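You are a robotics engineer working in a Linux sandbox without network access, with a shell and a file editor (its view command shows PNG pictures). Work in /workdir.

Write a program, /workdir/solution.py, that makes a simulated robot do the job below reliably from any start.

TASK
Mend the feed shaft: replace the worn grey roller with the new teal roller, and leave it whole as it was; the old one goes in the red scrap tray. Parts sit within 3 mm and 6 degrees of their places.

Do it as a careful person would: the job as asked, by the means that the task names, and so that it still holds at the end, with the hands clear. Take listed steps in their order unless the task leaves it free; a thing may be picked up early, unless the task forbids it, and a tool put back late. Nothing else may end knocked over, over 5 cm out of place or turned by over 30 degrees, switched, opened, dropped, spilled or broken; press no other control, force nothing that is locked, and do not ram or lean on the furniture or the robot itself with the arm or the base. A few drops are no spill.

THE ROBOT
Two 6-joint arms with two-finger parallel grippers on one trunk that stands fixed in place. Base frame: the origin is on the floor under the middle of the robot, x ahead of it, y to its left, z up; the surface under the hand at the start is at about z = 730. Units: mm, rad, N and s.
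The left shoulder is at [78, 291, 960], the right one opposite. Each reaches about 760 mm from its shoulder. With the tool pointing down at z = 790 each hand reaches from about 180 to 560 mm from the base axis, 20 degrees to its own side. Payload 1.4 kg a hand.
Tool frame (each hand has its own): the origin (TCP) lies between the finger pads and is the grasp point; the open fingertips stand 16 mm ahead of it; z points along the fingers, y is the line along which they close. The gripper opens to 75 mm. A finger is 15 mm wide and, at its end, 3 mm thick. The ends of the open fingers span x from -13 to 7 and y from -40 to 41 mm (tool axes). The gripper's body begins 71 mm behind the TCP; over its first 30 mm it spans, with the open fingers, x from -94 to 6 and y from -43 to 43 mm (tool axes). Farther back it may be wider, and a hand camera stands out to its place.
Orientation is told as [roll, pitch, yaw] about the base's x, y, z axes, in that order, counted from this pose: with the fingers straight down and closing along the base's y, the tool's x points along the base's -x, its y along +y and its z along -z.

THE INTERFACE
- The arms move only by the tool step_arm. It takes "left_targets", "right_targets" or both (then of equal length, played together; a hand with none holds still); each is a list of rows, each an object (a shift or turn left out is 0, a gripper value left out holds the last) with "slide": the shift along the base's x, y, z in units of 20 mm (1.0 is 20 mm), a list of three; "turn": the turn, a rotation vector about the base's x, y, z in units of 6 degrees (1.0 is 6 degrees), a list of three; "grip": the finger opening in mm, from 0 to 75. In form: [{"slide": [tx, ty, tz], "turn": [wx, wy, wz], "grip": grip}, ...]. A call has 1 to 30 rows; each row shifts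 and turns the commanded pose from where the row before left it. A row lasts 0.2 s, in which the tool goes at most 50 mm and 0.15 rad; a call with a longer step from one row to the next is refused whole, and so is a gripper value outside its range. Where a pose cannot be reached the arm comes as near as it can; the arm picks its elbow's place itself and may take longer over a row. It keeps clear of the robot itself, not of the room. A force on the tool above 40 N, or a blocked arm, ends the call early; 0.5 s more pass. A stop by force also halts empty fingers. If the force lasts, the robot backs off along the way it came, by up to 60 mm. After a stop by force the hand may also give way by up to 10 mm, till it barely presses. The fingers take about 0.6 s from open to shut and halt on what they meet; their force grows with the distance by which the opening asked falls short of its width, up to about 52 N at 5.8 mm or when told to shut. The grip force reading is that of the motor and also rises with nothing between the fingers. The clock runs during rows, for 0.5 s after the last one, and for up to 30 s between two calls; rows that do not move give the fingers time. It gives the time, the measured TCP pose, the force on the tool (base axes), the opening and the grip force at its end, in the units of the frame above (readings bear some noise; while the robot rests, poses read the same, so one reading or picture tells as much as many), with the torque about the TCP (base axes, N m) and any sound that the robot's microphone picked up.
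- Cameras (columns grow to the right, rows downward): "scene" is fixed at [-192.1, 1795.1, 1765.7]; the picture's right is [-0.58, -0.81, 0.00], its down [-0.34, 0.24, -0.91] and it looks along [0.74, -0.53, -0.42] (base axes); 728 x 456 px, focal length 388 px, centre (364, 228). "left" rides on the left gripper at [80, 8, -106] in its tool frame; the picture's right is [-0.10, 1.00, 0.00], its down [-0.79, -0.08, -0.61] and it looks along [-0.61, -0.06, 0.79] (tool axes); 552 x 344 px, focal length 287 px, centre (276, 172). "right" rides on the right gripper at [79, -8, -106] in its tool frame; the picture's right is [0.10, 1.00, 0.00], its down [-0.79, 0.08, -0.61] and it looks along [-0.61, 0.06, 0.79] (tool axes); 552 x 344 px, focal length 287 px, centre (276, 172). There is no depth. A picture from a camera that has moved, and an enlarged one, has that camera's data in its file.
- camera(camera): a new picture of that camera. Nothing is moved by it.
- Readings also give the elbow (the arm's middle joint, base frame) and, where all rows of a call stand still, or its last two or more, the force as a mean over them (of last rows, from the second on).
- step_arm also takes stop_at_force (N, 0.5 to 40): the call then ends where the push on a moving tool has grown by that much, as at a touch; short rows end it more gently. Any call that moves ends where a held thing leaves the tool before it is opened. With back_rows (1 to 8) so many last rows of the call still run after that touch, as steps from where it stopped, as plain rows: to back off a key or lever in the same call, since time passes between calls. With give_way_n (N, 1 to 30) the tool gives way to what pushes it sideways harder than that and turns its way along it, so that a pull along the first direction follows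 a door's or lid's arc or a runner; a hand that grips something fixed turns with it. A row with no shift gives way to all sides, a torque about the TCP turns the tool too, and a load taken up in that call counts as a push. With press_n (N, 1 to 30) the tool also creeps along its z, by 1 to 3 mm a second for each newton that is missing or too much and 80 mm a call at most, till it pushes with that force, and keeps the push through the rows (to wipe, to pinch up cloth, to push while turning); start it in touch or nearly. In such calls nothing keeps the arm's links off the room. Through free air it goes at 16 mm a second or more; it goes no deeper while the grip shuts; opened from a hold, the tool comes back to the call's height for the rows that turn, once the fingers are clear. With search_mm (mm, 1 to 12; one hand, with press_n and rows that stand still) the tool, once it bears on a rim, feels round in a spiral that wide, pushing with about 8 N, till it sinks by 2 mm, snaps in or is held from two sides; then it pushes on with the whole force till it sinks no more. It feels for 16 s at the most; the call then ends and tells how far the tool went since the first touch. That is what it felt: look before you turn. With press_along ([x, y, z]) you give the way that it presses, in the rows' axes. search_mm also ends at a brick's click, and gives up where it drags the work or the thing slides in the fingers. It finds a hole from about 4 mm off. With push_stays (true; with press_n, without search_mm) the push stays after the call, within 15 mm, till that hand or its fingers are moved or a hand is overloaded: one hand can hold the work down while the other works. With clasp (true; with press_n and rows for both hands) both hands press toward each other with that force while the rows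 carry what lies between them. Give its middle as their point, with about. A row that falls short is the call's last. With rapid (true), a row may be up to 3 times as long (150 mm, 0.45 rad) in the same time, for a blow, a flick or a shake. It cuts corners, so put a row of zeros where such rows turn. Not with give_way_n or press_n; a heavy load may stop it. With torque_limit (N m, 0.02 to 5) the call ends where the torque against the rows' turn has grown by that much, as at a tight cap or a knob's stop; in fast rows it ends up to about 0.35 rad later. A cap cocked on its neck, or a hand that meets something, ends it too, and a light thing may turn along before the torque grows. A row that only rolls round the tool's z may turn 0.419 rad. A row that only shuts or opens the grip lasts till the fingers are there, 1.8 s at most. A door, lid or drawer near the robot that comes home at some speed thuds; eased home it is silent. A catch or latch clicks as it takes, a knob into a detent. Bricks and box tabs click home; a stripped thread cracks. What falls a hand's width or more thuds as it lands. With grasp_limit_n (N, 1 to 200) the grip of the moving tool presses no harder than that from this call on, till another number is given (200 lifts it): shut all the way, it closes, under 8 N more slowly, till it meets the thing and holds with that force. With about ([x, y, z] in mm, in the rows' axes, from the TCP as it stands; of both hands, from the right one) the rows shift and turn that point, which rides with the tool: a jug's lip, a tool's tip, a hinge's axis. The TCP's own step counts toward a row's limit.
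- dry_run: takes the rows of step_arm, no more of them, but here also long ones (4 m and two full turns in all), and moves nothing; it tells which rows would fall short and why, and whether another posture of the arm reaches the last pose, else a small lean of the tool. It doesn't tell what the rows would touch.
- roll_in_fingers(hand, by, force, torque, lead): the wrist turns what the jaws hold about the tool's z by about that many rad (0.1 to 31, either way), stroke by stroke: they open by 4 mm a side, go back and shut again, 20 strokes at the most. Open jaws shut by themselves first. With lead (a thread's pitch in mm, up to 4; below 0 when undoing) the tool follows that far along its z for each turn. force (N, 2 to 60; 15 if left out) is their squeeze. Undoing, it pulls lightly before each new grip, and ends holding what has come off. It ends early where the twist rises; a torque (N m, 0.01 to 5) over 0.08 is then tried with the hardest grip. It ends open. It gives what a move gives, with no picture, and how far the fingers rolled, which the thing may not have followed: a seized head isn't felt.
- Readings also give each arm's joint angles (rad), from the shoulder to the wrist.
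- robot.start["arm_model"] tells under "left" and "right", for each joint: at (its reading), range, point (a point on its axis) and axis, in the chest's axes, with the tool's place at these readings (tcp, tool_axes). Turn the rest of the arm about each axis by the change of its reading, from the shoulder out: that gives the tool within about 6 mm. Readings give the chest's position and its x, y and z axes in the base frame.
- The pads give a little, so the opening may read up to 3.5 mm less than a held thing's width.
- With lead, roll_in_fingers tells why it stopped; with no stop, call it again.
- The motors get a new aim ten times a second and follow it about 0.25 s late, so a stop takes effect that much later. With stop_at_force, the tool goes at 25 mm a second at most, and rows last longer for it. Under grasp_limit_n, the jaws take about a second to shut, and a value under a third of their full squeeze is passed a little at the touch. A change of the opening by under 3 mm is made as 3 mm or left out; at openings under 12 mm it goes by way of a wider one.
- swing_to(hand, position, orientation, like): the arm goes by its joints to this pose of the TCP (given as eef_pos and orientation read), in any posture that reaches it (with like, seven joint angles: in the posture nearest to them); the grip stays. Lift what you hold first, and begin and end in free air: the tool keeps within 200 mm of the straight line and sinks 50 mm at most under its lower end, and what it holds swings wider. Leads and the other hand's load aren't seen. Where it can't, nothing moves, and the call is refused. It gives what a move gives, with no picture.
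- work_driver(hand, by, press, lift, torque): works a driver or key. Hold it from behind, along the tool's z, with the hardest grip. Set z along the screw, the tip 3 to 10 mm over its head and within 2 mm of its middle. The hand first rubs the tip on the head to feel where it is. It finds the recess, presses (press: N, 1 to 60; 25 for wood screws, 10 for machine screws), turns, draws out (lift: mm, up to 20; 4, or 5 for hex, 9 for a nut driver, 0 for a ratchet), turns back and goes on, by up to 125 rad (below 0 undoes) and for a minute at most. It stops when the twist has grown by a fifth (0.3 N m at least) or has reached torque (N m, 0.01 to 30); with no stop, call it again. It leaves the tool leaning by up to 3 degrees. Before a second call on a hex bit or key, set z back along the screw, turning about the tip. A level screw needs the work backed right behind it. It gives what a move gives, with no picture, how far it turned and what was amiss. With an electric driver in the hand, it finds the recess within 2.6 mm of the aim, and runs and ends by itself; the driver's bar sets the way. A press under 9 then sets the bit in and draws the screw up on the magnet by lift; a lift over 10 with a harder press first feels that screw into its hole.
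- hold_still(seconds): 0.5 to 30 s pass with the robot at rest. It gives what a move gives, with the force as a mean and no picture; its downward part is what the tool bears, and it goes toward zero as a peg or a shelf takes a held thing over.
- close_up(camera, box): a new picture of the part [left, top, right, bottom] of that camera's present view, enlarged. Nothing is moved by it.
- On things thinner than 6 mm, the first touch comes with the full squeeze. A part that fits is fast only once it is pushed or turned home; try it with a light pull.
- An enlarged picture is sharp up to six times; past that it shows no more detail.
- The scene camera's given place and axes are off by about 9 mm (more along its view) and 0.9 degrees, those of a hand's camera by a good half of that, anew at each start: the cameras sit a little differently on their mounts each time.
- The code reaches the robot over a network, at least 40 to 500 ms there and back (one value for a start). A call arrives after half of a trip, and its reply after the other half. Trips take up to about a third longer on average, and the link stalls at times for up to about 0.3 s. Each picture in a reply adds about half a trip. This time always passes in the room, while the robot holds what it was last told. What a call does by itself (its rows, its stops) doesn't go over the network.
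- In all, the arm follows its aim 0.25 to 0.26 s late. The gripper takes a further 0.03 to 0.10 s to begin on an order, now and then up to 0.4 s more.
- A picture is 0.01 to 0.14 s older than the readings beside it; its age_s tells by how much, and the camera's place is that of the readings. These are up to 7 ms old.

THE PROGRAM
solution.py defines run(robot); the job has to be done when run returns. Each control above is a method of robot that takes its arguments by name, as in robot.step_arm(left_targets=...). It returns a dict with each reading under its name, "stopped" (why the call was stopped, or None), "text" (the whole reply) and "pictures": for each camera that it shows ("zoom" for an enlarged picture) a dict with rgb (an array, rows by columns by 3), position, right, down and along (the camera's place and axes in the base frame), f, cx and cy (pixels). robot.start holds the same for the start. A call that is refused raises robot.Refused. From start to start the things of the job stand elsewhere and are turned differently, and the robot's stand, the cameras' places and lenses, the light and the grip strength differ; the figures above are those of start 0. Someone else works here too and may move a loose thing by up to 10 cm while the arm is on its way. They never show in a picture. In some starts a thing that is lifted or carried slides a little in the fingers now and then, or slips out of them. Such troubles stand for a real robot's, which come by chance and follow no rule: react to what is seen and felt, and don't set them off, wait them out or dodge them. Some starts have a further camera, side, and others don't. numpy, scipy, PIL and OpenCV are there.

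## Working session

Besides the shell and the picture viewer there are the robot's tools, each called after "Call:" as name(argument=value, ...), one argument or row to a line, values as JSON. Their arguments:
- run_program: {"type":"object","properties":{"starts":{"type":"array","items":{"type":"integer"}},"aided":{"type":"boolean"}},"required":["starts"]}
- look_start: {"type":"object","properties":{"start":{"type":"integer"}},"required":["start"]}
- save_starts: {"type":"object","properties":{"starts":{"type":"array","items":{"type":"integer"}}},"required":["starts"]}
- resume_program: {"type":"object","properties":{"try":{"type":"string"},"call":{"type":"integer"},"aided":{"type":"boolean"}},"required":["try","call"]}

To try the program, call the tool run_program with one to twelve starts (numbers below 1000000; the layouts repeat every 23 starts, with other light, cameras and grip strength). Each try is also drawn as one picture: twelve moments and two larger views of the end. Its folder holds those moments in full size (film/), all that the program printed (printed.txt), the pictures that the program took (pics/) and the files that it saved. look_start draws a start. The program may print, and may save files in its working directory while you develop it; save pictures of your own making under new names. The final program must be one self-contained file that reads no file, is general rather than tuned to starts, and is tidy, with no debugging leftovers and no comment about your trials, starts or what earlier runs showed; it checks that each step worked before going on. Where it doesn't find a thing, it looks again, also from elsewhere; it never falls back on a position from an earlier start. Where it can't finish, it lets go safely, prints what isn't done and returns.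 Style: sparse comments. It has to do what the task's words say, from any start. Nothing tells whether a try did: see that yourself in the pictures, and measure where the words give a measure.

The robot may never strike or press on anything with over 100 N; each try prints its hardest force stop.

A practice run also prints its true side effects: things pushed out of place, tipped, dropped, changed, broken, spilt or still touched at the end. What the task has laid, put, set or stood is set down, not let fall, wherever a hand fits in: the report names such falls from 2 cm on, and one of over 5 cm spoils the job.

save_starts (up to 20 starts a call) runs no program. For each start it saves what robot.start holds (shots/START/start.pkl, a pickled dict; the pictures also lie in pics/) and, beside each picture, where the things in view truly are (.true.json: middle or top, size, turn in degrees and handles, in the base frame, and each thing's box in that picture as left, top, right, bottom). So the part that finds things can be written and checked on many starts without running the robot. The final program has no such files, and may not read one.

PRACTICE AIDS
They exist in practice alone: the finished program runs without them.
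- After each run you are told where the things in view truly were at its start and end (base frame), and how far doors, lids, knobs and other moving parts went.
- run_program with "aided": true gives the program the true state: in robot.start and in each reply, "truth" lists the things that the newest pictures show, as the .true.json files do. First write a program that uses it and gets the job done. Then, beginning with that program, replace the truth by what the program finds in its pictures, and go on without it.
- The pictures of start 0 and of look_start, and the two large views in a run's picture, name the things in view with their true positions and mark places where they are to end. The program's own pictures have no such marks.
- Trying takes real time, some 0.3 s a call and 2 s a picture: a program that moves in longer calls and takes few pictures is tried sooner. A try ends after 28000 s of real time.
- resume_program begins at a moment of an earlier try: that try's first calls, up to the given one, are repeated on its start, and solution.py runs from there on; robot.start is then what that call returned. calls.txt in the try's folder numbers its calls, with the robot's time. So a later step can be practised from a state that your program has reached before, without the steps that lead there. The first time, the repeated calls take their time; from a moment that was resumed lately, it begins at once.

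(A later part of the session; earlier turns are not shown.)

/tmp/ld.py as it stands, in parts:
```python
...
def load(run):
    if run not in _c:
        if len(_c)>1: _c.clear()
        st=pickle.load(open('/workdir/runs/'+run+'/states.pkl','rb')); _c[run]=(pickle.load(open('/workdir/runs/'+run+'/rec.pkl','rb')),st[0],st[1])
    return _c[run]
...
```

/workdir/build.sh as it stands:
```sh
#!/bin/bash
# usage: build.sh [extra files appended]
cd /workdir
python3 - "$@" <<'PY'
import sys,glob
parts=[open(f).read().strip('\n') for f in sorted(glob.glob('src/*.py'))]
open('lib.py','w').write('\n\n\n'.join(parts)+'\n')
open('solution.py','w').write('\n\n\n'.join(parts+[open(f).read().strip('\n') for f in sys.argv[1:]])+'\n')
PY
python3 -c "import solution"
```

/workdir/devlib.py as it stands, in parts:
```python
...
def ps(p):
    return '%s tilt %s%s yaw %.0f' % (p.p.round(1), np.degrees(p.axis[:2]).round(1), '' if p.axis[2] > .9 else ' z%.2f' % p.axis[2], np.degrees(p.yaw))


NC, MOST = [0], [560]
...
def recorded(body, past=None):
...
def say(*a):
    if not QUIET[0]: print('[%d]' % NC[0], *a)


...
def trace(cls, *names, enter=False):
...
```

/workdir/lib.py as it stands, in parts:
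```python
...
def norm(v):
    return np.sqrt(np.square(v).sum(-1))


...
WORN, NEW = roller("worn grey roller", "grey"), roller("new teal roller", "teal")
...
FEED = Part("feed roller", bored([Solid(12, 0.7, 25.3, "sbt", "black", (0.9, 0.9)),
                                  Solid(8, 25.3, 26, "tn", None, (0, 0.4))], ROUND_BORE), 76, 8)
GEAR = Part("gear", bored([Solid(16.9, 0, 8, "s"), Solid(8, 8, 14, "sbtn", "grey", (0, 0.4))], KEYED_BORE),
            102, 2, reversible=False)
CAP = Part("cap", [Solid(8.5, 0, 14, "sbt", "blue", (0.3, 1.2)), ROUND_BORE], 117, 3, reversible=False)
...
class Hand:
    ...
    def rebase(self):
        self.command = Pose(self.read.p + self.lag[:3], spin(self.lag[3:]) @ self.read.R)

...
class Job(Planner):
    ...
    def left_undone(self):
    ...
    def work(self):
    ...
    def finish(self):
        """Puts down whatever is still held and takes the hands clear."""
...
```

```bash
cd /workdir; for r in 041_start2 041_start9; do echo $r; grep -n -B8 -A14 "slipped" runs/$r/printed.txt | cut -c1-220; done; cat /tmp/pl.sh
```

```text
041_start2
29-  ! 103 stopped in row 8 ( []
30-[103]    touch_down 2.5  q [] F [-1.  2.  2.] gap 22.3
31-[106]    sight True <[315.1 -84.7 733. ] tilt [-0.2 -0.1] yaw -147> q [0.91] F [-0. -0. -2.] gap 42.5
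32-[106] take_off spacer
33-[109]    sight_stand   q [0.77] F [ 0. -0.  2.] gap 35.3
34-[116]    close_on   q [] F [-2.  2.  0.] gap 13.7
35-[119] set_down L <[439.6  94.7 730. ] tilt [0. 0.] yaw -118>
36-  ! 120 heard: thud | stopped in row 10 (left hand): the held thing left the tool 
37:Setback: the spacer slipped out of the left hand
38-[120] recover
39-[129]    seated False  q [0.65]
40-[129]    find_stand  <[411.9 -58.3 731.2] tilt [-0.1  0.1] yaw -142> [294.44 107.85 734.  ] 1 q [0.98 0.97 0.65]
41-[129] find spacer
42-[133]    inspect False [437.17  99.18 742.  ] q [0. 0. 0.]
43-[151]    inspect True <[356.8 182.8 738.4] tilt [51.3 25.6] z0.00 yaw -153> q [0.51 0.49 0.49]
44-[151] take_off grey
45-[154]    sight_stand   q [0.8] F [-1. -0.  2.] gap 47.9
46-[161]    close_on   q [] F [ 2. -1.  3.] gap 27.7
47-[164] scrap L
48-[166]    find_tray  [295.62 109.39 734.  ] q [] F [ 2. -2.  0.] gap 27.7
49-[167]    see_load  <[ -3.8 -10.   27.8] tilt [ 0.7 33.8] z-0.81 yaw 90> q [0.61 0.69] F [ 2. -2.  0.] gap 27.7
50-[169]    see_load  <[ -3.7 -10.   27.9] tilt [ 1.3 33.7] z-0.81 yaw 89> q [0.61 0.61] F [-0. -0.  2.] gap 27.7
51-  ! 171 stopped in row 22  []
041_start9
77-  ! 133 stops so far: 1, the hardest at 40 N 
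78-  ! 134 stops so far: 1, the hardest at 40 N 
79-[134]    close_on   q [] F [-3.  2. -0.] gap 13.8
80-  ! 135 stops so far: 1, the hardest at 40 N 
81-  ! 136 stops so far: 1, the hardest at 40 N 
82-  ! 137 stops so far: 1, the hardest at 40 N 
83-[137] set_down L <[387.5 -12.4 730. ] tilt [-0.1 -0.1] yaw -144>
84-  ! 138 heard: thud, thud | stops so far: 1, the hardest at 40 N | stopped in row 10 (left hand): the held thing left the tool 
85:Setback: the spacer slipped out of the left hand
86-[138] recover
87-  ! 139 stops so far: 1, the hardest at 40 N 
88-  ! 140 stops so far: 1, the hardest at 40 N 
89-  ! 141 stops so far: 1, the hardest at 40 N 
90-  ! 142 stops so far: 1, the hardest at 40 N 
91-  ! 143 stops so far: 1, the hardest at 40 N 
92-  ! 146 stops so far: 1, the hardest at 40 N 
93-[147]    seated False  q [0.38]
94-[147]    find_stand  <[430.   73.2 729.2] tilt [0.2 0.2] yaw -165> [290.04 200.59 734.  ] 1 q [1.   0.95 0.38]
95-[147] find spacer
96-  ! 148 stops so far: 1, the hardest at 40 N 
97-  ! 149 stops so far: 1, the hardest at 40 N 
98-  ! 151 stops so far: 1, the hardest at 40 N 
99-[152]    inspect False [383.69  -8.13 742.  ] q [0.14 0.11 0.14]
#!/bin/bash
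# pl.sh RUN from to
grep -vE '^  ! [0-9]+ stops so far[^|]*$' /workdir/runs/$1/printed.txt | sed -E 's/ *\| stops so far: [0-9]+, the hardest at [0-9]+ N//; s/stops so far: [0-9]+, the hardest at [0-9]+ N \| //; s/  +/ /g' | awk -v a=${2:-0} -v b=${3:-9999} '{ if (match($0,/[0-9]+/) && ($0 ~ /^\[/ || $0 ~ /^ !/)) n=substr($0,RSTART,RLENGTH)+0; if (n>=a && n<=b) print }' | cut -c1-170
```

```bash
cd /workdir; cat > exp.py <<'EOF'
trace(Job, 'pick', 'set_down', 'take_off', 'scrap', 'put_on', 'press_on_top', 'press_by_sides', 'push_cap', 'find', 'recover', 'check', enter=True)
trace(Job, 'see_load', 'sight', 'inspect', 'sight_stand', 'gauge', 'pull_cap', 'hold_stand', 'find_tray', 'seated', 'survey', 'find_stand', 'threaded', 'watch')
trace(Hand, 'touch_down', 'close_on', 'feel_down')
MOST[0] = 640
DROPS = {(500, 103): (GEAR, 'set_down'), (480, 20): (NEW, 'put_on'), (466, -89): (CAP, 'put_on'), (465, 207): (FEED, 'set_down'), (513, 86): (WORN, 'scrap')}
DROP = []
_play = Hand.play


def play(s, rows, **k):
    import traceback
    names = [f.name for f in traceback.extract_stack()]
    if DROP and s.load is DROP[0][0] and 'travel' in names and DROP[0][1] in names and len(rows) > 6:
        DROP.clear(); n = min(10, int(len(rows) * .55)); _play(s, rows[:n]); say('TEST DROP', ps(s.pose))
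        _play(s, [{'grip': min(s.gap + 14, 75)}, {}, {}]); s.rebase()
        return _play(s, [{'grip': 0.}, {}])
    return _play(s, rows, **k)


Hand.play = play


def body(c):
    for t in c.left.robot.start.get('truth', []):
        if 'stand' in t['name'] or 'shaft' in t['name']:
            DROP.extend(v for k, v in DROPS.items() if norm(np.array(t['centre'][:2]) - k) < 9 and not DROP)
    say('drop', [(p.name, w) for p, w in DROP])
    c.work(); c.finish(); say('undone', list(c.left_undone()), 'setbacks', c.setbacks)


run = recorded(body)
EOF
./build.sh devlib.py exp.py; python3 - <<'EOF'
import pickle,glob
for r in sorted(glob.glob('/workdir/runs/0[23]*/rec.pkl'))[-30:]:
    L=pickle.load(open(r,'rb'))
    try: t=L[0][2].get('truth')
    except Exception as e: continue
    if t: print(r,[(x['name'],x.get('centre')) for x in t]); break
EOF
ls shots; cat shots/4/pics/*left*.true.json | head -c 1500
```

```text
/workdir/runs/020_start0/rec.pkl [('feed shaft stand', [500.0, 103.0, 792.0]), ('new teal roller', [428.0, -133.0, 754.0]), ('shaft spacer', [500.0, 103.0, 798.0]), ('feed roller', [500.0, 103.0, 819.0]), ('drive gear', [500.0, 103.0, 839.0]), ('retaining cap', [500.0, 103.0, 854.0]), ('worn grey roller', [503.0, 101.0, 775.0]), ('scrap', None), ('roller board', [407.0, -167.0, 734.0]), ('red scrap tray', [490.0, 319.0, 746.0])]
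0
1
10
11
12
13
14
15
16
17
18
19
2
23
28
3
35
4
5
6
7
8
9
{"time_s": 0.0, "things": [{"name": "feed shaft stand", "centre": [465.0, 207.0, 792.0], "size": [90.0, 90.0, 124.0], "yaw": -98.0, "tilt": 0, "foot_top_z": [730.0, 854.0], "box": [235, 124, 294, 176]}, {"name": "new teal roller", "centre": [440.0, -126.0, 754.0], "size": [36.0, 28.0, 30.0], "yaw": -48.0, "tilt": 0, "foot_top_z": [739.0, 769.0], "box": [38, 151, 70, 179]}, {"name": "shaft spacer", "centre": [465.0, 207.0, 798.0], "size": [15.0, 14.0, 16.0], "yaw": -98.0, "tilt": 0, "foot_top_z": [790.0, 806.0], "box": [257, 168, 268, 175]}, {"name": "feed roller", "centre": [465.0, 207.0, 819.0], "size": [24.0, 23.0, 26.0], "yaw": -98.0, "tilt": 0, "foot_top_z": [806.0, 832.0], "box": [252, 174, 270, 187]}, {"name": "drive gear", "centre": [465.0, 207.0, 839.0], "size": [34.0, 34.0, 14.0], "yaw": -98.0, "tilt": 0, "foot_top_z": [832.0, 846.0], "box": [246, 183, 273, 205]}, {"name": "retaining cap", "centre": [465.0, 207.0, 854.0], "size": [17.0, 17.0, 14.0], "yaw": -98.0, "tilt": 0, "foot_top_z": [847.0, 861.0], "box": [251, 196, 266, 214]}, {"name": "worn grey roller", "centre": [468.0, 207.0, 775.0], "size": [36.0, 28.0, 30.0], "yaw": -98.0, "tilt": 0, "foot_top_z": [760.0, 790.0], "box": [250, 154, 276, 180]}, {"name": "scrap", "top": [491.0, 363.0, 734.0], "size": [114.0, 114.0], "yaw": -97.0}, {"name": "roller board", "centre": [459.0, -33.0, 734.0], "size": [200.0, 160.0, 9.0], "yaw": -91.0, "tilt": 0, "foot_top_z": [730.0, 739.0], "box": [33, 112, 182, 202]}, {"name": 
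```

Call:
run_program(
  starts=[23,24,25,26,27,28,29,30,33,34,35,36],
  aided=true,
)

```text
start 23: the program ran to its end; ended at 710 s after 383 calls; force stops 0; side effects: none; picture: runs/043_start23/film.png
truly, at the start (base frame, mm): feed shaft stand middle [500.0, 103.0, 792.0], turned -129.0 degrees; new teal roller middle [428.0, -133.0, 754.0], turned -110.0 degrees; shaft spacer middle [500.0, 103.0, 798.0], turned -129.0 degrees; feed roller middle [500.0, 103.0, 819.0], turned -129.0 degrees; drive gear middle [500.0, 103.0, 839.0], turned -129.0 degrees; retaining cap middle [500.0, 103.0, 854.0], turned -129.0 degrees; worn grey roller middle [503.0, 101.0, 775.0], turned -129.0 degrees; scrap top [490.0, 319.0, 734.0], turned -73.0 degrees; red scrap tray middle [490.0, 319.0, 746.0], turned -73.0 degrees; roller board middle [407.0, -167.0, 734.0], turned -85.0 degrees
truly, at the end (base frame, mm): feed shaft stand middle [500.0, 104.0, 792.0], turned -127.0 degrees; bronze bush middle [500.0, 104.0, 755.0], turned -128.0 degrees; new teal roller middle [503.0, 102.0, 775.0], turned -129.0 degrees; shaft spacer middle [501.0, 104.0, 798.0], turned -133.0 degrees; feed roller middle [500.0, 104.0, 819.0], turned -130.0 degrees; drive gear middle [500.0, 104.0, 839.0], turned -130.0 degrees; retaining cap middle [500.0, 104.0, 854.0], turned -127.0 degrees; worn grey roller middle [495.0, 323.0, 749.0], turned -86.0 degrees; scrap top [492.0, 319.0, 734.0], turned -73.0 degrees; red scrap tray middle [492.0, 319.0, 746.0], turned -73.0 degrees; roller board middle [407.0, -167.0, 734.0], turned -85.0 degrees
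3 19.1] tilt [-27.7   7.5] z-0.87 yaw 165> q [0.77 0.73] F [ 0.  0. -2.] gap 31.6
[310]    gauge  <[  1.    0.4 130.1] tilt [-0.4 -0.2] yaw 0> q [0.78 0.79 0.95] F [ 3. -1.  0.] gap 31.6
[314]    gauge  <[  0.5   0.4 130. ] tilt [-0.1  0. ] yaw -0> q [0.79 0.8  0.8 ] F [1. 0. 1.] gap 31.6
[315]    feel_down  <[ -0.4  -0.5 117.4] tilt [0.  0.1] yaw -0> q [] F [0. 0. 2.] gap 31.6
  ! 316 the left tool went since the first touch: [0.3, 0.1, 0.0] 
[316]    feel_down  <[ -0.4   0.5 101.5] tilt [-0.1 -0.4] yaw -1> q [] F [-2.  2. 11.] gap 31.6
[316]    threaded True  q [] F [-2.  2. 11.] gap 31.6
[319]    sight_stand   q [0.75] F [ 3. -2. -0.] gap 51.7
[319]    seated True  q [0.85]
[319] pick L cap G(yaw -180 pitch 30)
[323]    sight True <[428.6  36.5 731.6] tilt [-0.  0.] yaw 134> q [0.78] F [ 0. -0.  2.] gap 36.7
[327]    close_on   q [] F [-0.  1.  1.] gap 15.6
[329]    see_load  <[ 5.3  0.9 19.4] tilt [-28.6  -0.1] z-0.87 yaw -180> q [0.99 1.  ] F [ 1.  0. -2.] gap 15.6
[329] put_on L
[333]    sight_stand   q [0.8] F [-0.  0.  0.] gap 75.1
[333]    watch True  q [0.8] F [-0.  0.  0.] gap 75.1
[335]    see_load  <[ 5.5  0.4 19.2] tilt [-28.6  -0.1] z-0.87 yaw -180> q [0.92 0.93] F [1. 1. 2.] gap 15.6
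[338]    gauge  <[ -3.1   0.7 130. ] tilt [-0.1 -0.2] yaw -0> q [0.79 0.81 0.97] F [-3.  1. -1.] gap 15.6
[342]    gauge  <[  0.4   2.  128.9] tilt [-0.1 -0.2] yaw 0> q [0.78 0.79 0.97] F [-0.  1.  2.] gap 15.6
[346]    gauge  <[  0.2   0.5 127.8] tilt [-0.1 -0.1] yaw 0> q [0.8  0.83 0.94] F [-1.  0.  1.] gap 15.6
[347]    feel_down  <[ -0.6   0.8 118.5] tilt [0.2 0.2] yaw -0> q [] F [-1.  0.  4.] gap 15.6
  ! 348 the left tool went since the first touch: [0.3, 0.0, -0.1] 
[348]    feel_down  <[ -0.7   0.6 117.3] tilt [ 0.1 -0.1] yaw -1> q [] F [-4.  2. 10.] gap 15.6
[349]    see_load  <[ 3.9  0.7 18.8] tilt [-28.6  -0.1] z-0.87 yaw -180> q [0.88 0.79] F [-4.  2. 10.] gap 15.6
[351]    gauge  <[ -0.4  -0.3 116.9] tilt [ 0.1 -0.1] yaw -1> q [0.79 0.84 0.65] F [-4.  2. 10.] gap 15.6
[351]    threaded True  q [0.79 0.84 0.65] F [-4.  2. 10.] gap 15.6
[351] push_cap L <[490.8 112.4 866.4] tilt [ 22.5 -17.8] z-0.87 yaw -38> 24
  ! 357 heard: snap 
[362]    sight_stand   q [0.76] F [ 2. -1. -1.] gap 35.7
[362]    seated True  q [0.54]
[362] check
[368]    find_stand  <[497.6 108.9 730.9] tilt [-0.1  0.5] yaw 141> [485.91 325.67 734.  ] 5 q [0.89 0.91]
[370]    find_tray  [485.43 326.19 734.  ] q [] F [2. 0. 0.] gap 35.7
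[383] undone [] setbacks 1
[383] cpu 45 MB 315

start 24: the program ran to its end; ended at 689 s after 442 calls; force stops 0; side effects: none; picture: runs/043_start24/film.png
truly, at the start (base frame, mm): feed shaft stand middle [480.0, 20.0, 792.0], turned -81.0 degrees; new teal roller middle [491.0, -262.0, 754.0], turned -4.0 degrees; shaft spacer middle [480.0, 20.0, 798.0], turned -81.0 degrees; feed roller middle [480.0, 20.0, 819.0], turned -81.0 degrees; drive gear middle [480.0, 20.0, 839.0], turned -81.0 degrees; retaining cap middle [480.0, 20.0, 854.0], turned -81.0 degrees; worn grey roller middle [484.0, 20.0, 775.0], turned -81.0 degrees; scrap top [521.0, 194.0, 734.0], turned -125.0 degrees; red scrap tray middle [521.0, 194.0, 746.0], turned -125.0 degrees; roller board middle [546.0, -271.0, 734.0], turned -97.0 degrees
truly, at the end (base frame, mm): feed shaft stand middle [481.0, 20.0, 792.0], turned -81.0 degrees; bronze bush middle [481.0, 20.0, 755.0], turned -78.0 degrees; new teal roller middle [485.0, 21.0, 775.0], turned -78.0 degrees; shaft spacer middle [481.0, 20.0, 798.0], turned -78.0 degrees; feed roller middle [481.0, 20.0, 819.0], turned -78.0 degrees; drive gear middle [481.0, 19.0, 839.0], turned -80.0 degrees; retaining cap middle [481.0, 20.0, 854.0], turned -81.0 degrees; worn grey roller middle [525.0, 195.0, 749.0], turned -80.0 degrees; scrap top [522.0, 193.0, 734.0], turned -125.0 degrees; red scrap tray middle [522.0, 193.0, 746.0], turned -125.0 degrees; roller board middle [546.0, -271.0, 734.0], turned -97.0 degrees
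.76 0.78] F [ 0. -0. -2.] gap 31.9
[354]    gauge  <[  0.8  -1.  130.7] tilt [-0.2  0.2] yaw 0> q [0.9  0.75 0.87] F [-3.  2. -1.] gap 31.9
[358]    gauge  <[  0.   -0.5 130.9] tilt [ 0.2 -0.1] yaw 0> q [0.87 0.74 1.  ] F [ 0. -0.  2.] gap 31.9
[359]    feel_down  <[  0.2   0.2 116.6] tilt [ 0.2 -0. ] yaw 0> q [] F [-0.  0.  1.] gap 31.9
  ! 360 the left tool went since the first touch: [0.0, -0.1, -0.1] 
[360]    feel_down  <[ -0.9  -1.2 103. ] tilt [0.6 0. ] yaw 1> q [] F [-1.  1.  8.] gap 31.9
[360]    threaded True  q [] F [-1.  1.  8.] gap 31.9
[363]    sight_stand   q [0.67] F [ 3. -3. -1.] gap 51.9
[363]    seated True  q [0.78]
[363] pick L cap G(yaw -240 pitch 30)
[367]    sight True <[386.2  51.5 731.9] tilt [-0.  0.] yaw -157> q [0.83] F [-0. -0.  2.] gap 36.8
[371]    close_on   q [] F [-1.  1.  2.] gap 15.7
[373]    see_load  <[ 3.  -4.9 18.6] tilt [-14.2  24.8] z-0.87 yaw 120> q [0.95 0.96] F [ 1. -1. -2.] gap 15.7
[373] put_on L
[377]    sight_stand   q [0.76] F [-0. -0.  2.] gap 74.8
[377]    watch True  q [0.76] F [-0. -0.  2.] gap 74.8
[379]    see_load  <[ 3.5 -4.8 18.7] tilt [-14.2  24.8] z-0.87 yaw 120> q [0.97 0.97] F [-1.  1.  2.] gap 15.7
[382]    gauge  <[ -2.2   2.  131.7] tilt [0.6 0.1] yaw 0> q [0.75 0.72 0.9 ] F [-0.  0.  1.] gap 15.7
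[386]    gauge  <[  0.9   1.1 128.7] tilt [-0.1  0.4] yaw 0> q [0.75 0.73 0.96] F [-1. -1.  1.] gap 15.7
[387]    feel_down  <[  1.5   1.1 119.1] tilt [0.  0.4] yaw -0> q [] F [ 0. -0.  2.] gap 15.7
  ! 388 the left tool went since the first touch: [0.2, -0.1, 0.1] 
[388]    feel_down  <[  1.4   2.5 117.4] tilt [0.1 0.4] yaw 0> q [] F [-2.  3.  8.] gap 15.7
[389]    see_load  <[ 0.6  1.3 16.7] tilt [-11.5  20. ] z-0.92 yaw 120> q [0.52 0.61] F [-2.  3.  8.] gap 15.7
[391]    gauge  <[ -1.    1.1 116.6] tilt [ 3.2 -5. ] yaw 0> q [0.73 0.68 0.83] F [-2.  3.  8.] gap 15.7
[391]    threaded True  q [0.73 0.68 0.83] F [-2.  3.  8.] gap 15.7
[391] push_cap L <[466.2  28.  867.8] tilt [ 13.9 -18.3] z-0.92 yaw -52> 24
[407]    sight_stand   q [0.67] F [ 4. -3. -1.] gap 35.7
[407]    seated True  q [0.83]
[407] press_on_top
[411]    sight_stand   q [0.75] F [ 2. -1.  1.] gap 0.0
[415] push_cap L <[473.1  22.7 880.9] tilt [12.3 -8.2] z-0.97 yaw -34> 36
  ! 418 heard: snap 
[422] check
[427]    find_stand  <[471.9  25.  731.1] tilt [0.  0.3] yaw -173> [510.87 198.15 734.  ] 5 q [0.93 0.93]
[429]    find_tray  [511.   199.89 734.  ] q [] F [ 3. -1.  2.] gap 74.8
[442] undone [] setbacks 1
[442] cpu 61 MB 328

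start 25: the program ran to its end; ended at 604 s after 377 calls; force stops 0; side effects: none; picture: runs/043_start25/film.png
truly, at the start (base frame, mm): feed shaft stand middle [419.0, -61.0, 792.0], turned -51.0 degrees; new teal roller middle [602.0, -52.0, 754.0], turned 120.0 degrees; shaft spacer middle [419.0, -61.0, 798.0], turned -51.0 degrees; feed roller middle [419.0, -61.0, 819.0], turned -51.0 degrees; drive gear middle [419.0, -61.0, 839.0], turned -51.0 degrees; retaining cap middle [419.0, -61.0, 854.0], turned -51.0 degrees; worn grey roller middle [422.0, -58.0, 775.0], turned -51.0 degrees; scrap top [302.0, 103.0, 734.0], turned -43.0 degrees; red scrap tray middle [302.0, 103.0, 746.0], turned -43.0 degrees; roller board middle [614.0, -139.0, 734.0], turned -32.0 degrees
truly, at the end (base frame, mm): feed shaft stand middle [420.0, -59.0, 792.0], turned -48.0 degrees; bronze bush middle [420.0, -59.0, 755.0], turned -50.0 degrees; new teal roller middle [423.0, -56.0, 775.0], turned -50.0 degrees; shaft spacer middle [420.0, -59.0, 798.0], turned -50.0 degrees; feed roller middle [420.0, -58.0, 819.0], turned -50.0 degrees; drive gear middle [420.0, -59.0, 839.0], turned -49.0 degrees; retaining cap middle [420.0, -59.0, 854.0], turned -46.0 degrees; worn grey roller middle [306.0, 111.0, 749.0], turned -69.0 degrees; scrap top [303.0, 101.0, 734.0], turned -43.0 degrees; red scrap tray middle [303.0, 101.0, 746.0], turned -43.0 degrees
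 ] yaw 0> q [] F [-0.  0.  2.] gap 31.9
[301]    threaded False  q [] F [-0.  0.  2.] gap 31.9
[303]    see_load  <[-2.2 -6.9 17.5] tilt [ 7.5 27.7] z-0.87 yaw 75> q [0.71 0.71] F [-1.  1. -2.] gap 31.9
[306]    gauge  <[  1.1  -0.4 133.5] tilt [-0.4  0.3] yaw -0> q [0.91 0.82 1.  ] F [ 2. -2. -0.] gap 31.9
[310]    gauge  <[ -0.6  -0.6 130.1] tilt [-0.3  0.1] yaw -0> q [0.91 0.84 0.8 ] F [1. 0. 2.] gap 31.9
[311]    feel_down  <[  0.5  -0.4 116.8] tilt [-0.3 -0.3] yaw -0> q [] F [ 1. -1.  1.] gap 31.9
  ! 312 the left tool went since the first touch: [-0.2, 0.2, -0.1] 
[312]    feel_down  <[ -0.2  -0.7 102.7] tilt [-0.8 -1.9] yaw -1> q [] F [0. 0. 4.] gap 31.9
[312]    threaded True  q [] F [0. 0. 4.] gap 31.9
[315]    sight_stand   q [0.81] F [ 3. -4. -1.] gap 51.8
[315]    seated True  q [0.91]
[315] pick L cap G(yaw 90 pitch 30)
[319]    sight True <[431.1  42.4 731.4] tilt [-0.  0.] yaw -115> q [1.] F [1. 1. 2.] gap 36.9
[325]    close_on   q [] F [-2.  1.  1.] gap 15.8
[327]    see_load  <[ 0.3 -4.8 16.5] tilt [-0.1 28.5] z-0.87 yaw 90> q [1. 1.] F [ 0.  1. -1.] gap 15.8
[327] put_on L
[331]    sight_stand   q [0.79] F [-0. -0.  1.] gap 75.0
[331]    watch True  q [0.79] F [-0. -0.  1.] gap 75.0
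[333]    see_load  <[-0.  -5.3 17. ] tilt [-0.1 28.5] z-0.87 yaw 90> q [1. 1.] F [ 1. -1.  1.] gap 15.8
[336]    gauge  <[  0.5   0.4 132.6] tilt [0.9 0.3] yaw -0> q [0.86 0.74 0.92] F [-2.  1.  1.] gap 15.8
[340]    gauge  <[ -0.5  -1.6 126.7] tilt [0.4 0.2] yaw -0> q [0.85 0.74 0.84] F [ 1. -1.  1.] gap 15.8
[341]    feel_down  <[ -0.   -0.2 117.4] tilt [ 0.2 -0.2] yaw -0> q [] F [-1. -0.  3.] gap 15.8
  ! 342 the left tool went since the first touch: [-0.2, 0.1, -0.2] 
[342]    feel_down  <[  0.1  -0.5 117. ] tilt [ 0.2 -1.3] yaw -1> q [] F [ 0. -1.  8.] gap 15.8
[343]    see_load  <[ 0.7  3.4 13.1] tilt [-0.1 28.5] z-0.87 yaw 90> q [0.61 0.62] F [ 0. -1.  8.] gap 15.8
[345]    gauge  <[  0.1   0.2 116.6] tilt [ 0.2 -1.3] yaw -1> q [0.92 0.71 0.74] F [ 0. -1.  8.] gap 15.8
[345]    threaded True  q [0.92 0.71 0.74] F [ 0. -1.  8.] gap 15.8
[345] push_cap L <[411.8 -45.8 866.6] tilt [ 18.5 -21.7] z-0.87 yaw -49> 24
  ! 351 heard: snap 
[356]    sight_stand   q [0.8] F [ 3. -3. -1.] gap 35.6
[356]    seated True  q [0.75]
[356] check
[362]    find_stand  <[417.3 -53.1 731.2] tilt [-0.1  0.4] yaw -140> [292.31 111.15 734.  ] 5 q [0.9  0.89]
[364]    find_tray  [292.24 113.66 734.  ] q [] F [ 2. -1.  2.] gap 35.6
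[377] undone [] setbacks 0
[377] cpu 39 MB 299

start 26: the program ran to its end; ended at 776 s after 412 calls; force stops 0; side effects: none; picture: runs/043_start26/film.png
truly, at the start (base frame, mm): feed shaft stand middle [466.0, -89.0, 792.0], turned -143.0 degrees; new teal roller middle [435.0, -288.0, 754.0], turned -26.0 degrees; shaft spacer middle [466.0, -89.0, 798.0], turned -143.0 degrees; feed roller middle [466.0, -89.0, 819.0], turned -143.0 degrees; drive gear middle [466.0, -89.0, 839.0], turned -143.0 degrees; retaining cap middle [466.0, -89.0, 854.0], turned -143.0 degrees; worn grey roller middle [468.0, -92.0, 775.0], turned -143.0 degrees; scrap top [541.0, 163.0, 734.0], turned -92.0 degrees; roller board middle [465.0, -308.0, 734.0], turned -84.0 degrees; red scrap tray middle [541.0, 163.0, 746.0], turned -92.0 degrees
truly, at the end (base frame, mm): feed shaft stand middle [466.0, -89.0, 792.0], turned -143.0 degrees; bronze bush middle [465.0, -89.0, 755.0], turned -139.0 degrees; new teal roller middle [468.0, -92.0, 775.0], turned -139.0 degrees; shaft spacer middle [466.0, -89.0, 798.0], turned -139.0 degrees; feed roller middle [466.0, -89.0, 819.0], turned -139.0 degrees; drive gear middle [466.0, -89.0, 839.0], turned -140.0 degrees; retaining cap middle [466.0, -89.0, 854.0], turned -149.0 degrees; worn grey roller middle [543.0, 164.0, 749.0], turned -103.0 degrees; scrap top [543.0, 162.0, 734.0], turned -92.0 degrees; roller board middle [465.0, -308.0, 734.0], turned -84.0 degrees; red scrap tray middle [543.0, 162.0, 746.0], turned -92.0 degrees
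 0. -0.] yaw -1> q [0.45 0.37 0.4 ]
[331] pick L cap G(yaw -40 pitch 45)
[335]    sight True <[407.5 -46.4 732. ] tilt [ 0. -0.] yaw -1> q [0.94] F [-1.  0.  0.] gap 37.0
[343]    close_on   q [] F [-2.  2.  2.] gap 15.8
[345]    see_load  <[-3.8  2.7 17.7] tilt [ 31.1 -26.2] z-0.70 yaw -40> q [0.92 0.91] F [-1.  2. -1.] gap 15.8
[345] set_down L <[391.4 -32.1 730. ] tilt [-0. -0.] yaw -5>
[347]    see_load  <[-3.2  2.2 17.5] tilt [ 31.1 -26.2] z-0.70 yaw -40> q [0.95 0.97] F [ 2. -2. -2.] gap 15.8
  ! 349 stopped in row 8 ( []
[349]    touch_down 2.8  q [] F [ 0. -0.  0.] gap 15.8
[352]    sight True <[393.9 -34.6 731.9] tilt [-0.  0.] yaw -5> q [0.91] F [-1.  0. -0.] gap 35.8
[352] pick L cap G(yaw -190 pitch 30)
[355]    sight True <[394.5 -35.2 731.5] tilt [-0.  0.] yaw 135> q [0.97] F [1. 0. 1.] gap 35.8
[359]    close_on   q [] F [-0. -1.  2.] gap 15.8
[361]    see_load  <[ 5.2 -0.8 18.4] tilt [-28.1   5. ] z-0.87 yaw 170> q [0.93 0.94] F [ 3. -2. -1.] gap 15.8
[361] put_on L
[365]    sight_stand   q [0.71] F [-2. -3. -1.] gap 74.9
[365]    watch True  q [0.71] F [-2. -3. -1.] gap 74.9
[367]    see_load  <[ 5.8 -1.1 18.9] tilt [-28.1   5. ] z-0.87 yaw 170> q [0.99 1.  ] F [ 3. -3.  1.] gap 15.8
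[370]    gauge  <[ -1.    2.3 130.2] tilt [0.2 0.3] yaw -0> q [0.75 0.69 0.83] F [ 2. -2.  1.] gap 15.8
[374]    gauge  <[  0.6   1.7 127.1] tilt [-0.1  0.2] yaw -0> q [0.76 0.71 0.86] F [-1.  1.  1.] gap 15.8
[378]    gauge  <[ -0.4   0.2 129. ] tilt [0.  0.2] yaw -0> q [0.77 0.66 0.83] F [ 0. -0.  1.] gap 15.8
[379]    feel_down  <[ -0.3   0.7 121.9] tilt [0.2 0.2] yaw 0> q [] F [-4.  3.  6.] gap 15.8
  ! 380 the left tool went since the first touch: [0.0, 0.8, -4.4] 
[380]    feel_down  <[  0.1   1.8 117.9] tilt [ 0.3 -0.8] yaw -1> q [] F [ 2. -1.  8.] gap 15.8
[381]    see_load  <[ 5.  -0.6 18.9] tilt [-28.1   5. ] z-0.87 yaw 170> q [0.89 0.89] F [ 2. -1.  8.] gap 15.8
[383]    gauge  <[ -0.8  -0.2 116.6] tilt [ 0.3 -0.8] yaw -1> q [0.72 0.7  0.77] F [ 2. -1.  8.] gap 15.8
[383]    threaded True  q [0.72 0.7  0.77] F [ 2. -1.  8.] gap 15.8
[383] push_cap L <[458.3 -83.1 868.8] tilt [ 11.8 -26. ] z-0.87 yaw -65> 24
  ! 386 heard: snap 
[391]    sight_stand   q [0.67] F [ 3. -4. -0.] gap 35.8
[391]    seated True  q [0.69]
[391] check
[397]    find_stand  <[461.6 -88.2 730. ] tilt [-0.1  0.4] yaw 124> [534.08 163.27 734.  ] 5 q [0.92 0.91]
[399]    find_tray  [535.32 164.35 734.  ] q [] F [-0.  0. -1.] gap 35.8
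[412] undone [] setbacks 1
[412] cpu 44 MB 320

start 27: the program ran to its end; ended at 1191 s after 596 calls; force stops 0; side effects: fs roller on the floor; picture: runs/043_start27/film.png
truly, at the start (base frame, mm): feed shaft stand middle [465.0, 207.0, 792.0], turned -98.0 degrees; new teal roller middle [440.0, -126.0, 754.0], turned -48.0 degrees; shaft spacer middle [465.0, 207.0, 798.0], turned -98.0 degrees; feed roller middle [465.0, 207.0, 819.0], turned -98.0 degrees; drive gear middle [465.0, 207.0, 839.0], turned -98.0 degrees; retaining cap middle [465.0, 207.0, 854.0], turned -98.0 degrees; worn grey roller middle [468.0, 207.0, 775.0], turned -98.0 degrees; scrap top [491.0, 363.0, 734.0], turned -97.0 degrees; roller board middle [459.0, -33.0, 734.0], turned -91.0 degrees; red scrap tray middle [491.0, 363.0, 746.0], turned -97.0 degrees
truly, at the end (base frame, mm): feed shaft stand middle [465.0, 207.0, 792.0], turned -98.0 degrees; bronze bush middle [465.0, 208.0, 755.0], turned -97.0 degrees; new teal roller middle [440.0, -126.0, 754.0], turned -48.0 degrees; shaft spacer middle [465.0, 208.0, 798.0], turned -97.0 degrees; drive gear middle [381.0, 236.0, 737.0], turned -85.0 degrees; retaining cap middle [425.0, 122.0, 737.0], turned -105.0 degrees; worn grey roller middle [468.0, 207.0, 775.0], turned -97.0 degrees; scrap top [491.0, 363.0, 734.0], turned -97.0 degrees; red scrap tray middle [491.0, 363.0, 746.0], turned -97.0 degrees; roller board middle [459.0, -33.0, 734.0], turned -91.0 degrees
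6. 240. 745.] q [0.2  0.12 0.11]
[396]    inspect False [689. 189. 745.] q [0.31 0.27 0.24]
Setback: the feed roller wasn't found
[396] recover
[405]    seated False  q [0.09]
[405]    find_stand  <[464.7 211.  731.1] tilt [0.  0.4] yaw 171> [489.83 368.63 734.  ] 2 q [0.91 0.97 0.09]
[405] find feed
[409]    inspect False [361.99 182.51 747.  ] q [0.13 0.08 0.09]
[427]    inspect False [407. 168. 745.] q [0.15 0.15 0.14]
[431]    inspect False [668. 111. 745.] q [0.18 0.21 0.23]
[435]    inspect False [365. 216. 745.] q [0.45 0.35 0.28]
[439]    inspect False [641. 135. 745.] q [0.16 0.29 0.21]
[443]    inspect False [437. 153. 745.] q [0. 0. 0.]
Setback: the feed roller wasn't found
[443] recover
[452]    seated False  q [0.15]
[452]    find_stand  <[464.8 211.5 731.2] tilt [0.1 0.3] yaw 171> [489.83 368.63 734.  ] 2 q [0.93 0.97 0.15]
[452] find feed
[456]    inspect False [361.99 182.51 747.  ] q [0.19 0.11 0.15]
[473]    inspect False [ 413. -132.  745.] q [0.17 0.11 0.12]
Setback: the feed roller wasn't found
[473] recover
[483]    seated False  q [0.14]
[483]    find_stand  <[464.6 211.4 731.2] tilt [0.1 0.3] yaw 171> [489.83 368.63 734.  ] 2 q [0.96 0.96 0.14]
[483] find feed
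[487]    inspect False [361.99 182.51 747.  ] q [0.07 0.07 0.07]
[505]    inspect False [638. 357. 745.] q [0.13 0.14 0.14]
Setback: the feed roller wasn't found
[505] recover
[514]    seated False  q [0.15]
[514]    find_stand  <[464.8 210.9 731. ] tilt [0.  0.3] yaw 171> [489.83 368.63 734.  ] 2 q [0.96 0.94 0.15]
[514] find feed
[518]    inspect False [361.99 182.51 747.  ] q [0.11 0.09 0.09]
[536]    inspect False [407. 216. 745.] q [0.15 0.09 0.09]
Setback: the feed roller wasn't found
[536] recover
[545]    seated False  q [0.11]
[545]    find_stand  <[465.  211.6 731.3] tilt [0.1 0.3] yaw 171> [489.83 368.63 734.  ] 2 q [0.92 0.97 0.11]
[545] find feed
[549]    inspect False [361.99 182.51 747.  ] q [0.13 0.06 0.12]
[567]    inspect False [428. 393. 745.] q [0.29 0.14 0.21]
[571]    inspect False [392. 348. 745.] q [0.16 0.14 0.16]
[575]    inspect False [395. 390. 745.] q [0.12 0.25 0.17]
[579]    inspect False [539. 309. 745.] q [0.19 0.   0.15]
[583]    inspect False [638. 315. 745.] q [0.19 0.27 0.18]
Setback: the feed roller wasn't found
[596] undone ["the worn roller isn't in the scrap tray", "the new teal roller isn't on the shaft", "the feed roller isn't on the shaft", "the gear isn't on the shaft", "the cap isn't on the shaft"] setbacks 12
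[596] cpu 262 MB 507

start 28: the program ran to its end; ended at 678 s after 400 calls; force stops 0; side effects: none; picture: runs/043_start28/film.png
truly, at the start (base frame, mm): feed shaft stand middle [464.0, 80.0, 792.0], turned -99.0 degrees; new teal roller middle [591.0, -199.0, 752.0], turned 153.0 degrees; shaft spacer middle [464.0, 80.0, 798.0], turned -99.0 degrees; feed roller middle [464.0, 80.0, 819.0], turned -99.0 degrees; drive gear middle [464.0, 80.0, 839.0], turned -99.0 degrees; retaining cap middle [464.0, 80.0, 854.0], turned -99.0 degrees; worn grey roller middle [467.0, 79.0, 775.0], turned -99.0 degrees; scrap top [513.0, 288.0, 734.0], turned -78.0 degrees; roller board middle [490.0, -129.0, 734.0], turned -80.0 degrees; red scrap tray middle [513.0, 288.0, 746.0], turned -78.0 degrees
truly, at the end (base frame, mm): feed shaft stand middle [464.0, 80.0, 792.0], turned -99.0 degrees; bronze bush middle [464.0, 80.0, 755.0], turned -100.0 degrees; new teal roller middle [468.0, 80.0, 775.0], turned -89.0 degrees; shaft spacer middle [464.0, 80.0, 798.0], turned -95.0 degrees; feed roller middle [465.0, 80.0, 819.0], turned -99.0 degrees; drive gear middle [465.0, 80.0, 839.0], turned -100.0 degrees; retaining cap middle [464.0, 80.0, 854.0], turned -98.0 degrees; worn grey roller middle [516.0, 289.0, 749.0], turned -67.0 degrees; scrap top [514.0, 288.0, 734.0], turned -78.0 degrees; red scrap tray middle [514.0, 288.0, 746.0], turned -78.0 degrees; roller board middle [490.0, -129.0, 734.0], turned -80.0 degrees
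_load  <[ 7.4 -2.  19.3] tilt [-27.7   7.4] z-0.87 yaw 165> q [0.76 0.75] F [1. 0. 2.] gap 31.9
[331]    gauge  <[ -1.8   1.7 131.8] tilt [-0.1 -0.7] yaw 0> q [0.83 0.65 0.46] F [-3.  2. -0.] gap 31.9
[335]    gauge  <[  0.3   0.6 128.3] tilt [-0.1 -0.3] yaw 0> q [0.79 0.69 0.79] F [ 0. -1.  1.] gap 31.9
[336]    feel_down  <[  0.2   0.7 121.5] tilt [ 0.1 -0.2] yaw 0> q [] F [-0.  1.  8.] gap 31.9
  ! 337 the left tool went since the first touch: [0.0, 0.4, -20.5] | stopped in row 3 (left hand): it sank and bears again, or is held from two sides 
[337]    feel_down  <[  0.    0.3 101.8] tilt [-0.1  0. ] yaw 0> q [] F [-1.  1.  2.] gap 31.9
[337]    threaded True  q [] F [-1.  1.  2.] gap 31.9
[340]    sight_stand   q [0.63] F [-0.  0. -1.] gap 51.8
[340]    seated True  q [0.81]
[340] pick L cap G(yaw -220 pitch 30)
[344]    sight True <[392.5 121.7 730.4] tilt [-0.  0.] yaw -178> q [0.9] F [ 0. -0.  1.] gap 36.7
[348]    close_on   q [] F [-1.  1.  2.] gap 15.8
[350]    see_load  <[ 4.  -3.6 19.1] tilt [-22.1  18.5] z-0.86 yaw 140> q [0.99 0.99] F [-0.  0. -1.] gap 15.8
[350] put_on L
[354]    sight_stand   q [0.77] F [-1. -1.  1.] gap 74.5
[354]    watch True  q [0.77] F [-1. -1.  1.] gap 74.5
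[356]    see_load  <[ 4.9 -4.3 19.4] tilt [-22.1  18.5] z-0.86 yaw 140> q [1. 1.] F [-1.  1. -0.] gap 15.8
[359]    gauge  <[ -2.6   4.6 132.8] tilt [-0.   0.3] yaw -0> q [0.71 0.73 0.86] F [-1.  1.  0.] gap 15.8
[363]    gauge  <[ -0.4  -0.2 129.1] tilt [-0.1  0.3] yaw -0> q [0.72 0.74 0.83] F [-0. -1.  1.] gap 15.8
[364]    feel_down  <[  1.    0.3 120.4] tilt [-0.3  0.2] yaw -0> q [] F [ 0. -0.  2.] gap 15.8
  ! 365 the left tool went since the first touch: [-0.1, 0.1, -0.1] 
[365]    feel_down  <[  0.8   1.5 118.4] tilt [ 0.5 -0.5] yaw 0> q [] F [ 2. -0.  6.] gap 15.8
[366]    see_load  <[ 4.7 -4.3 19.5] tilt [-22.1  18.5] z-0.86 yaw 140> q [0.88 0.92] F [ 2. -0.  6.] gap 15.8
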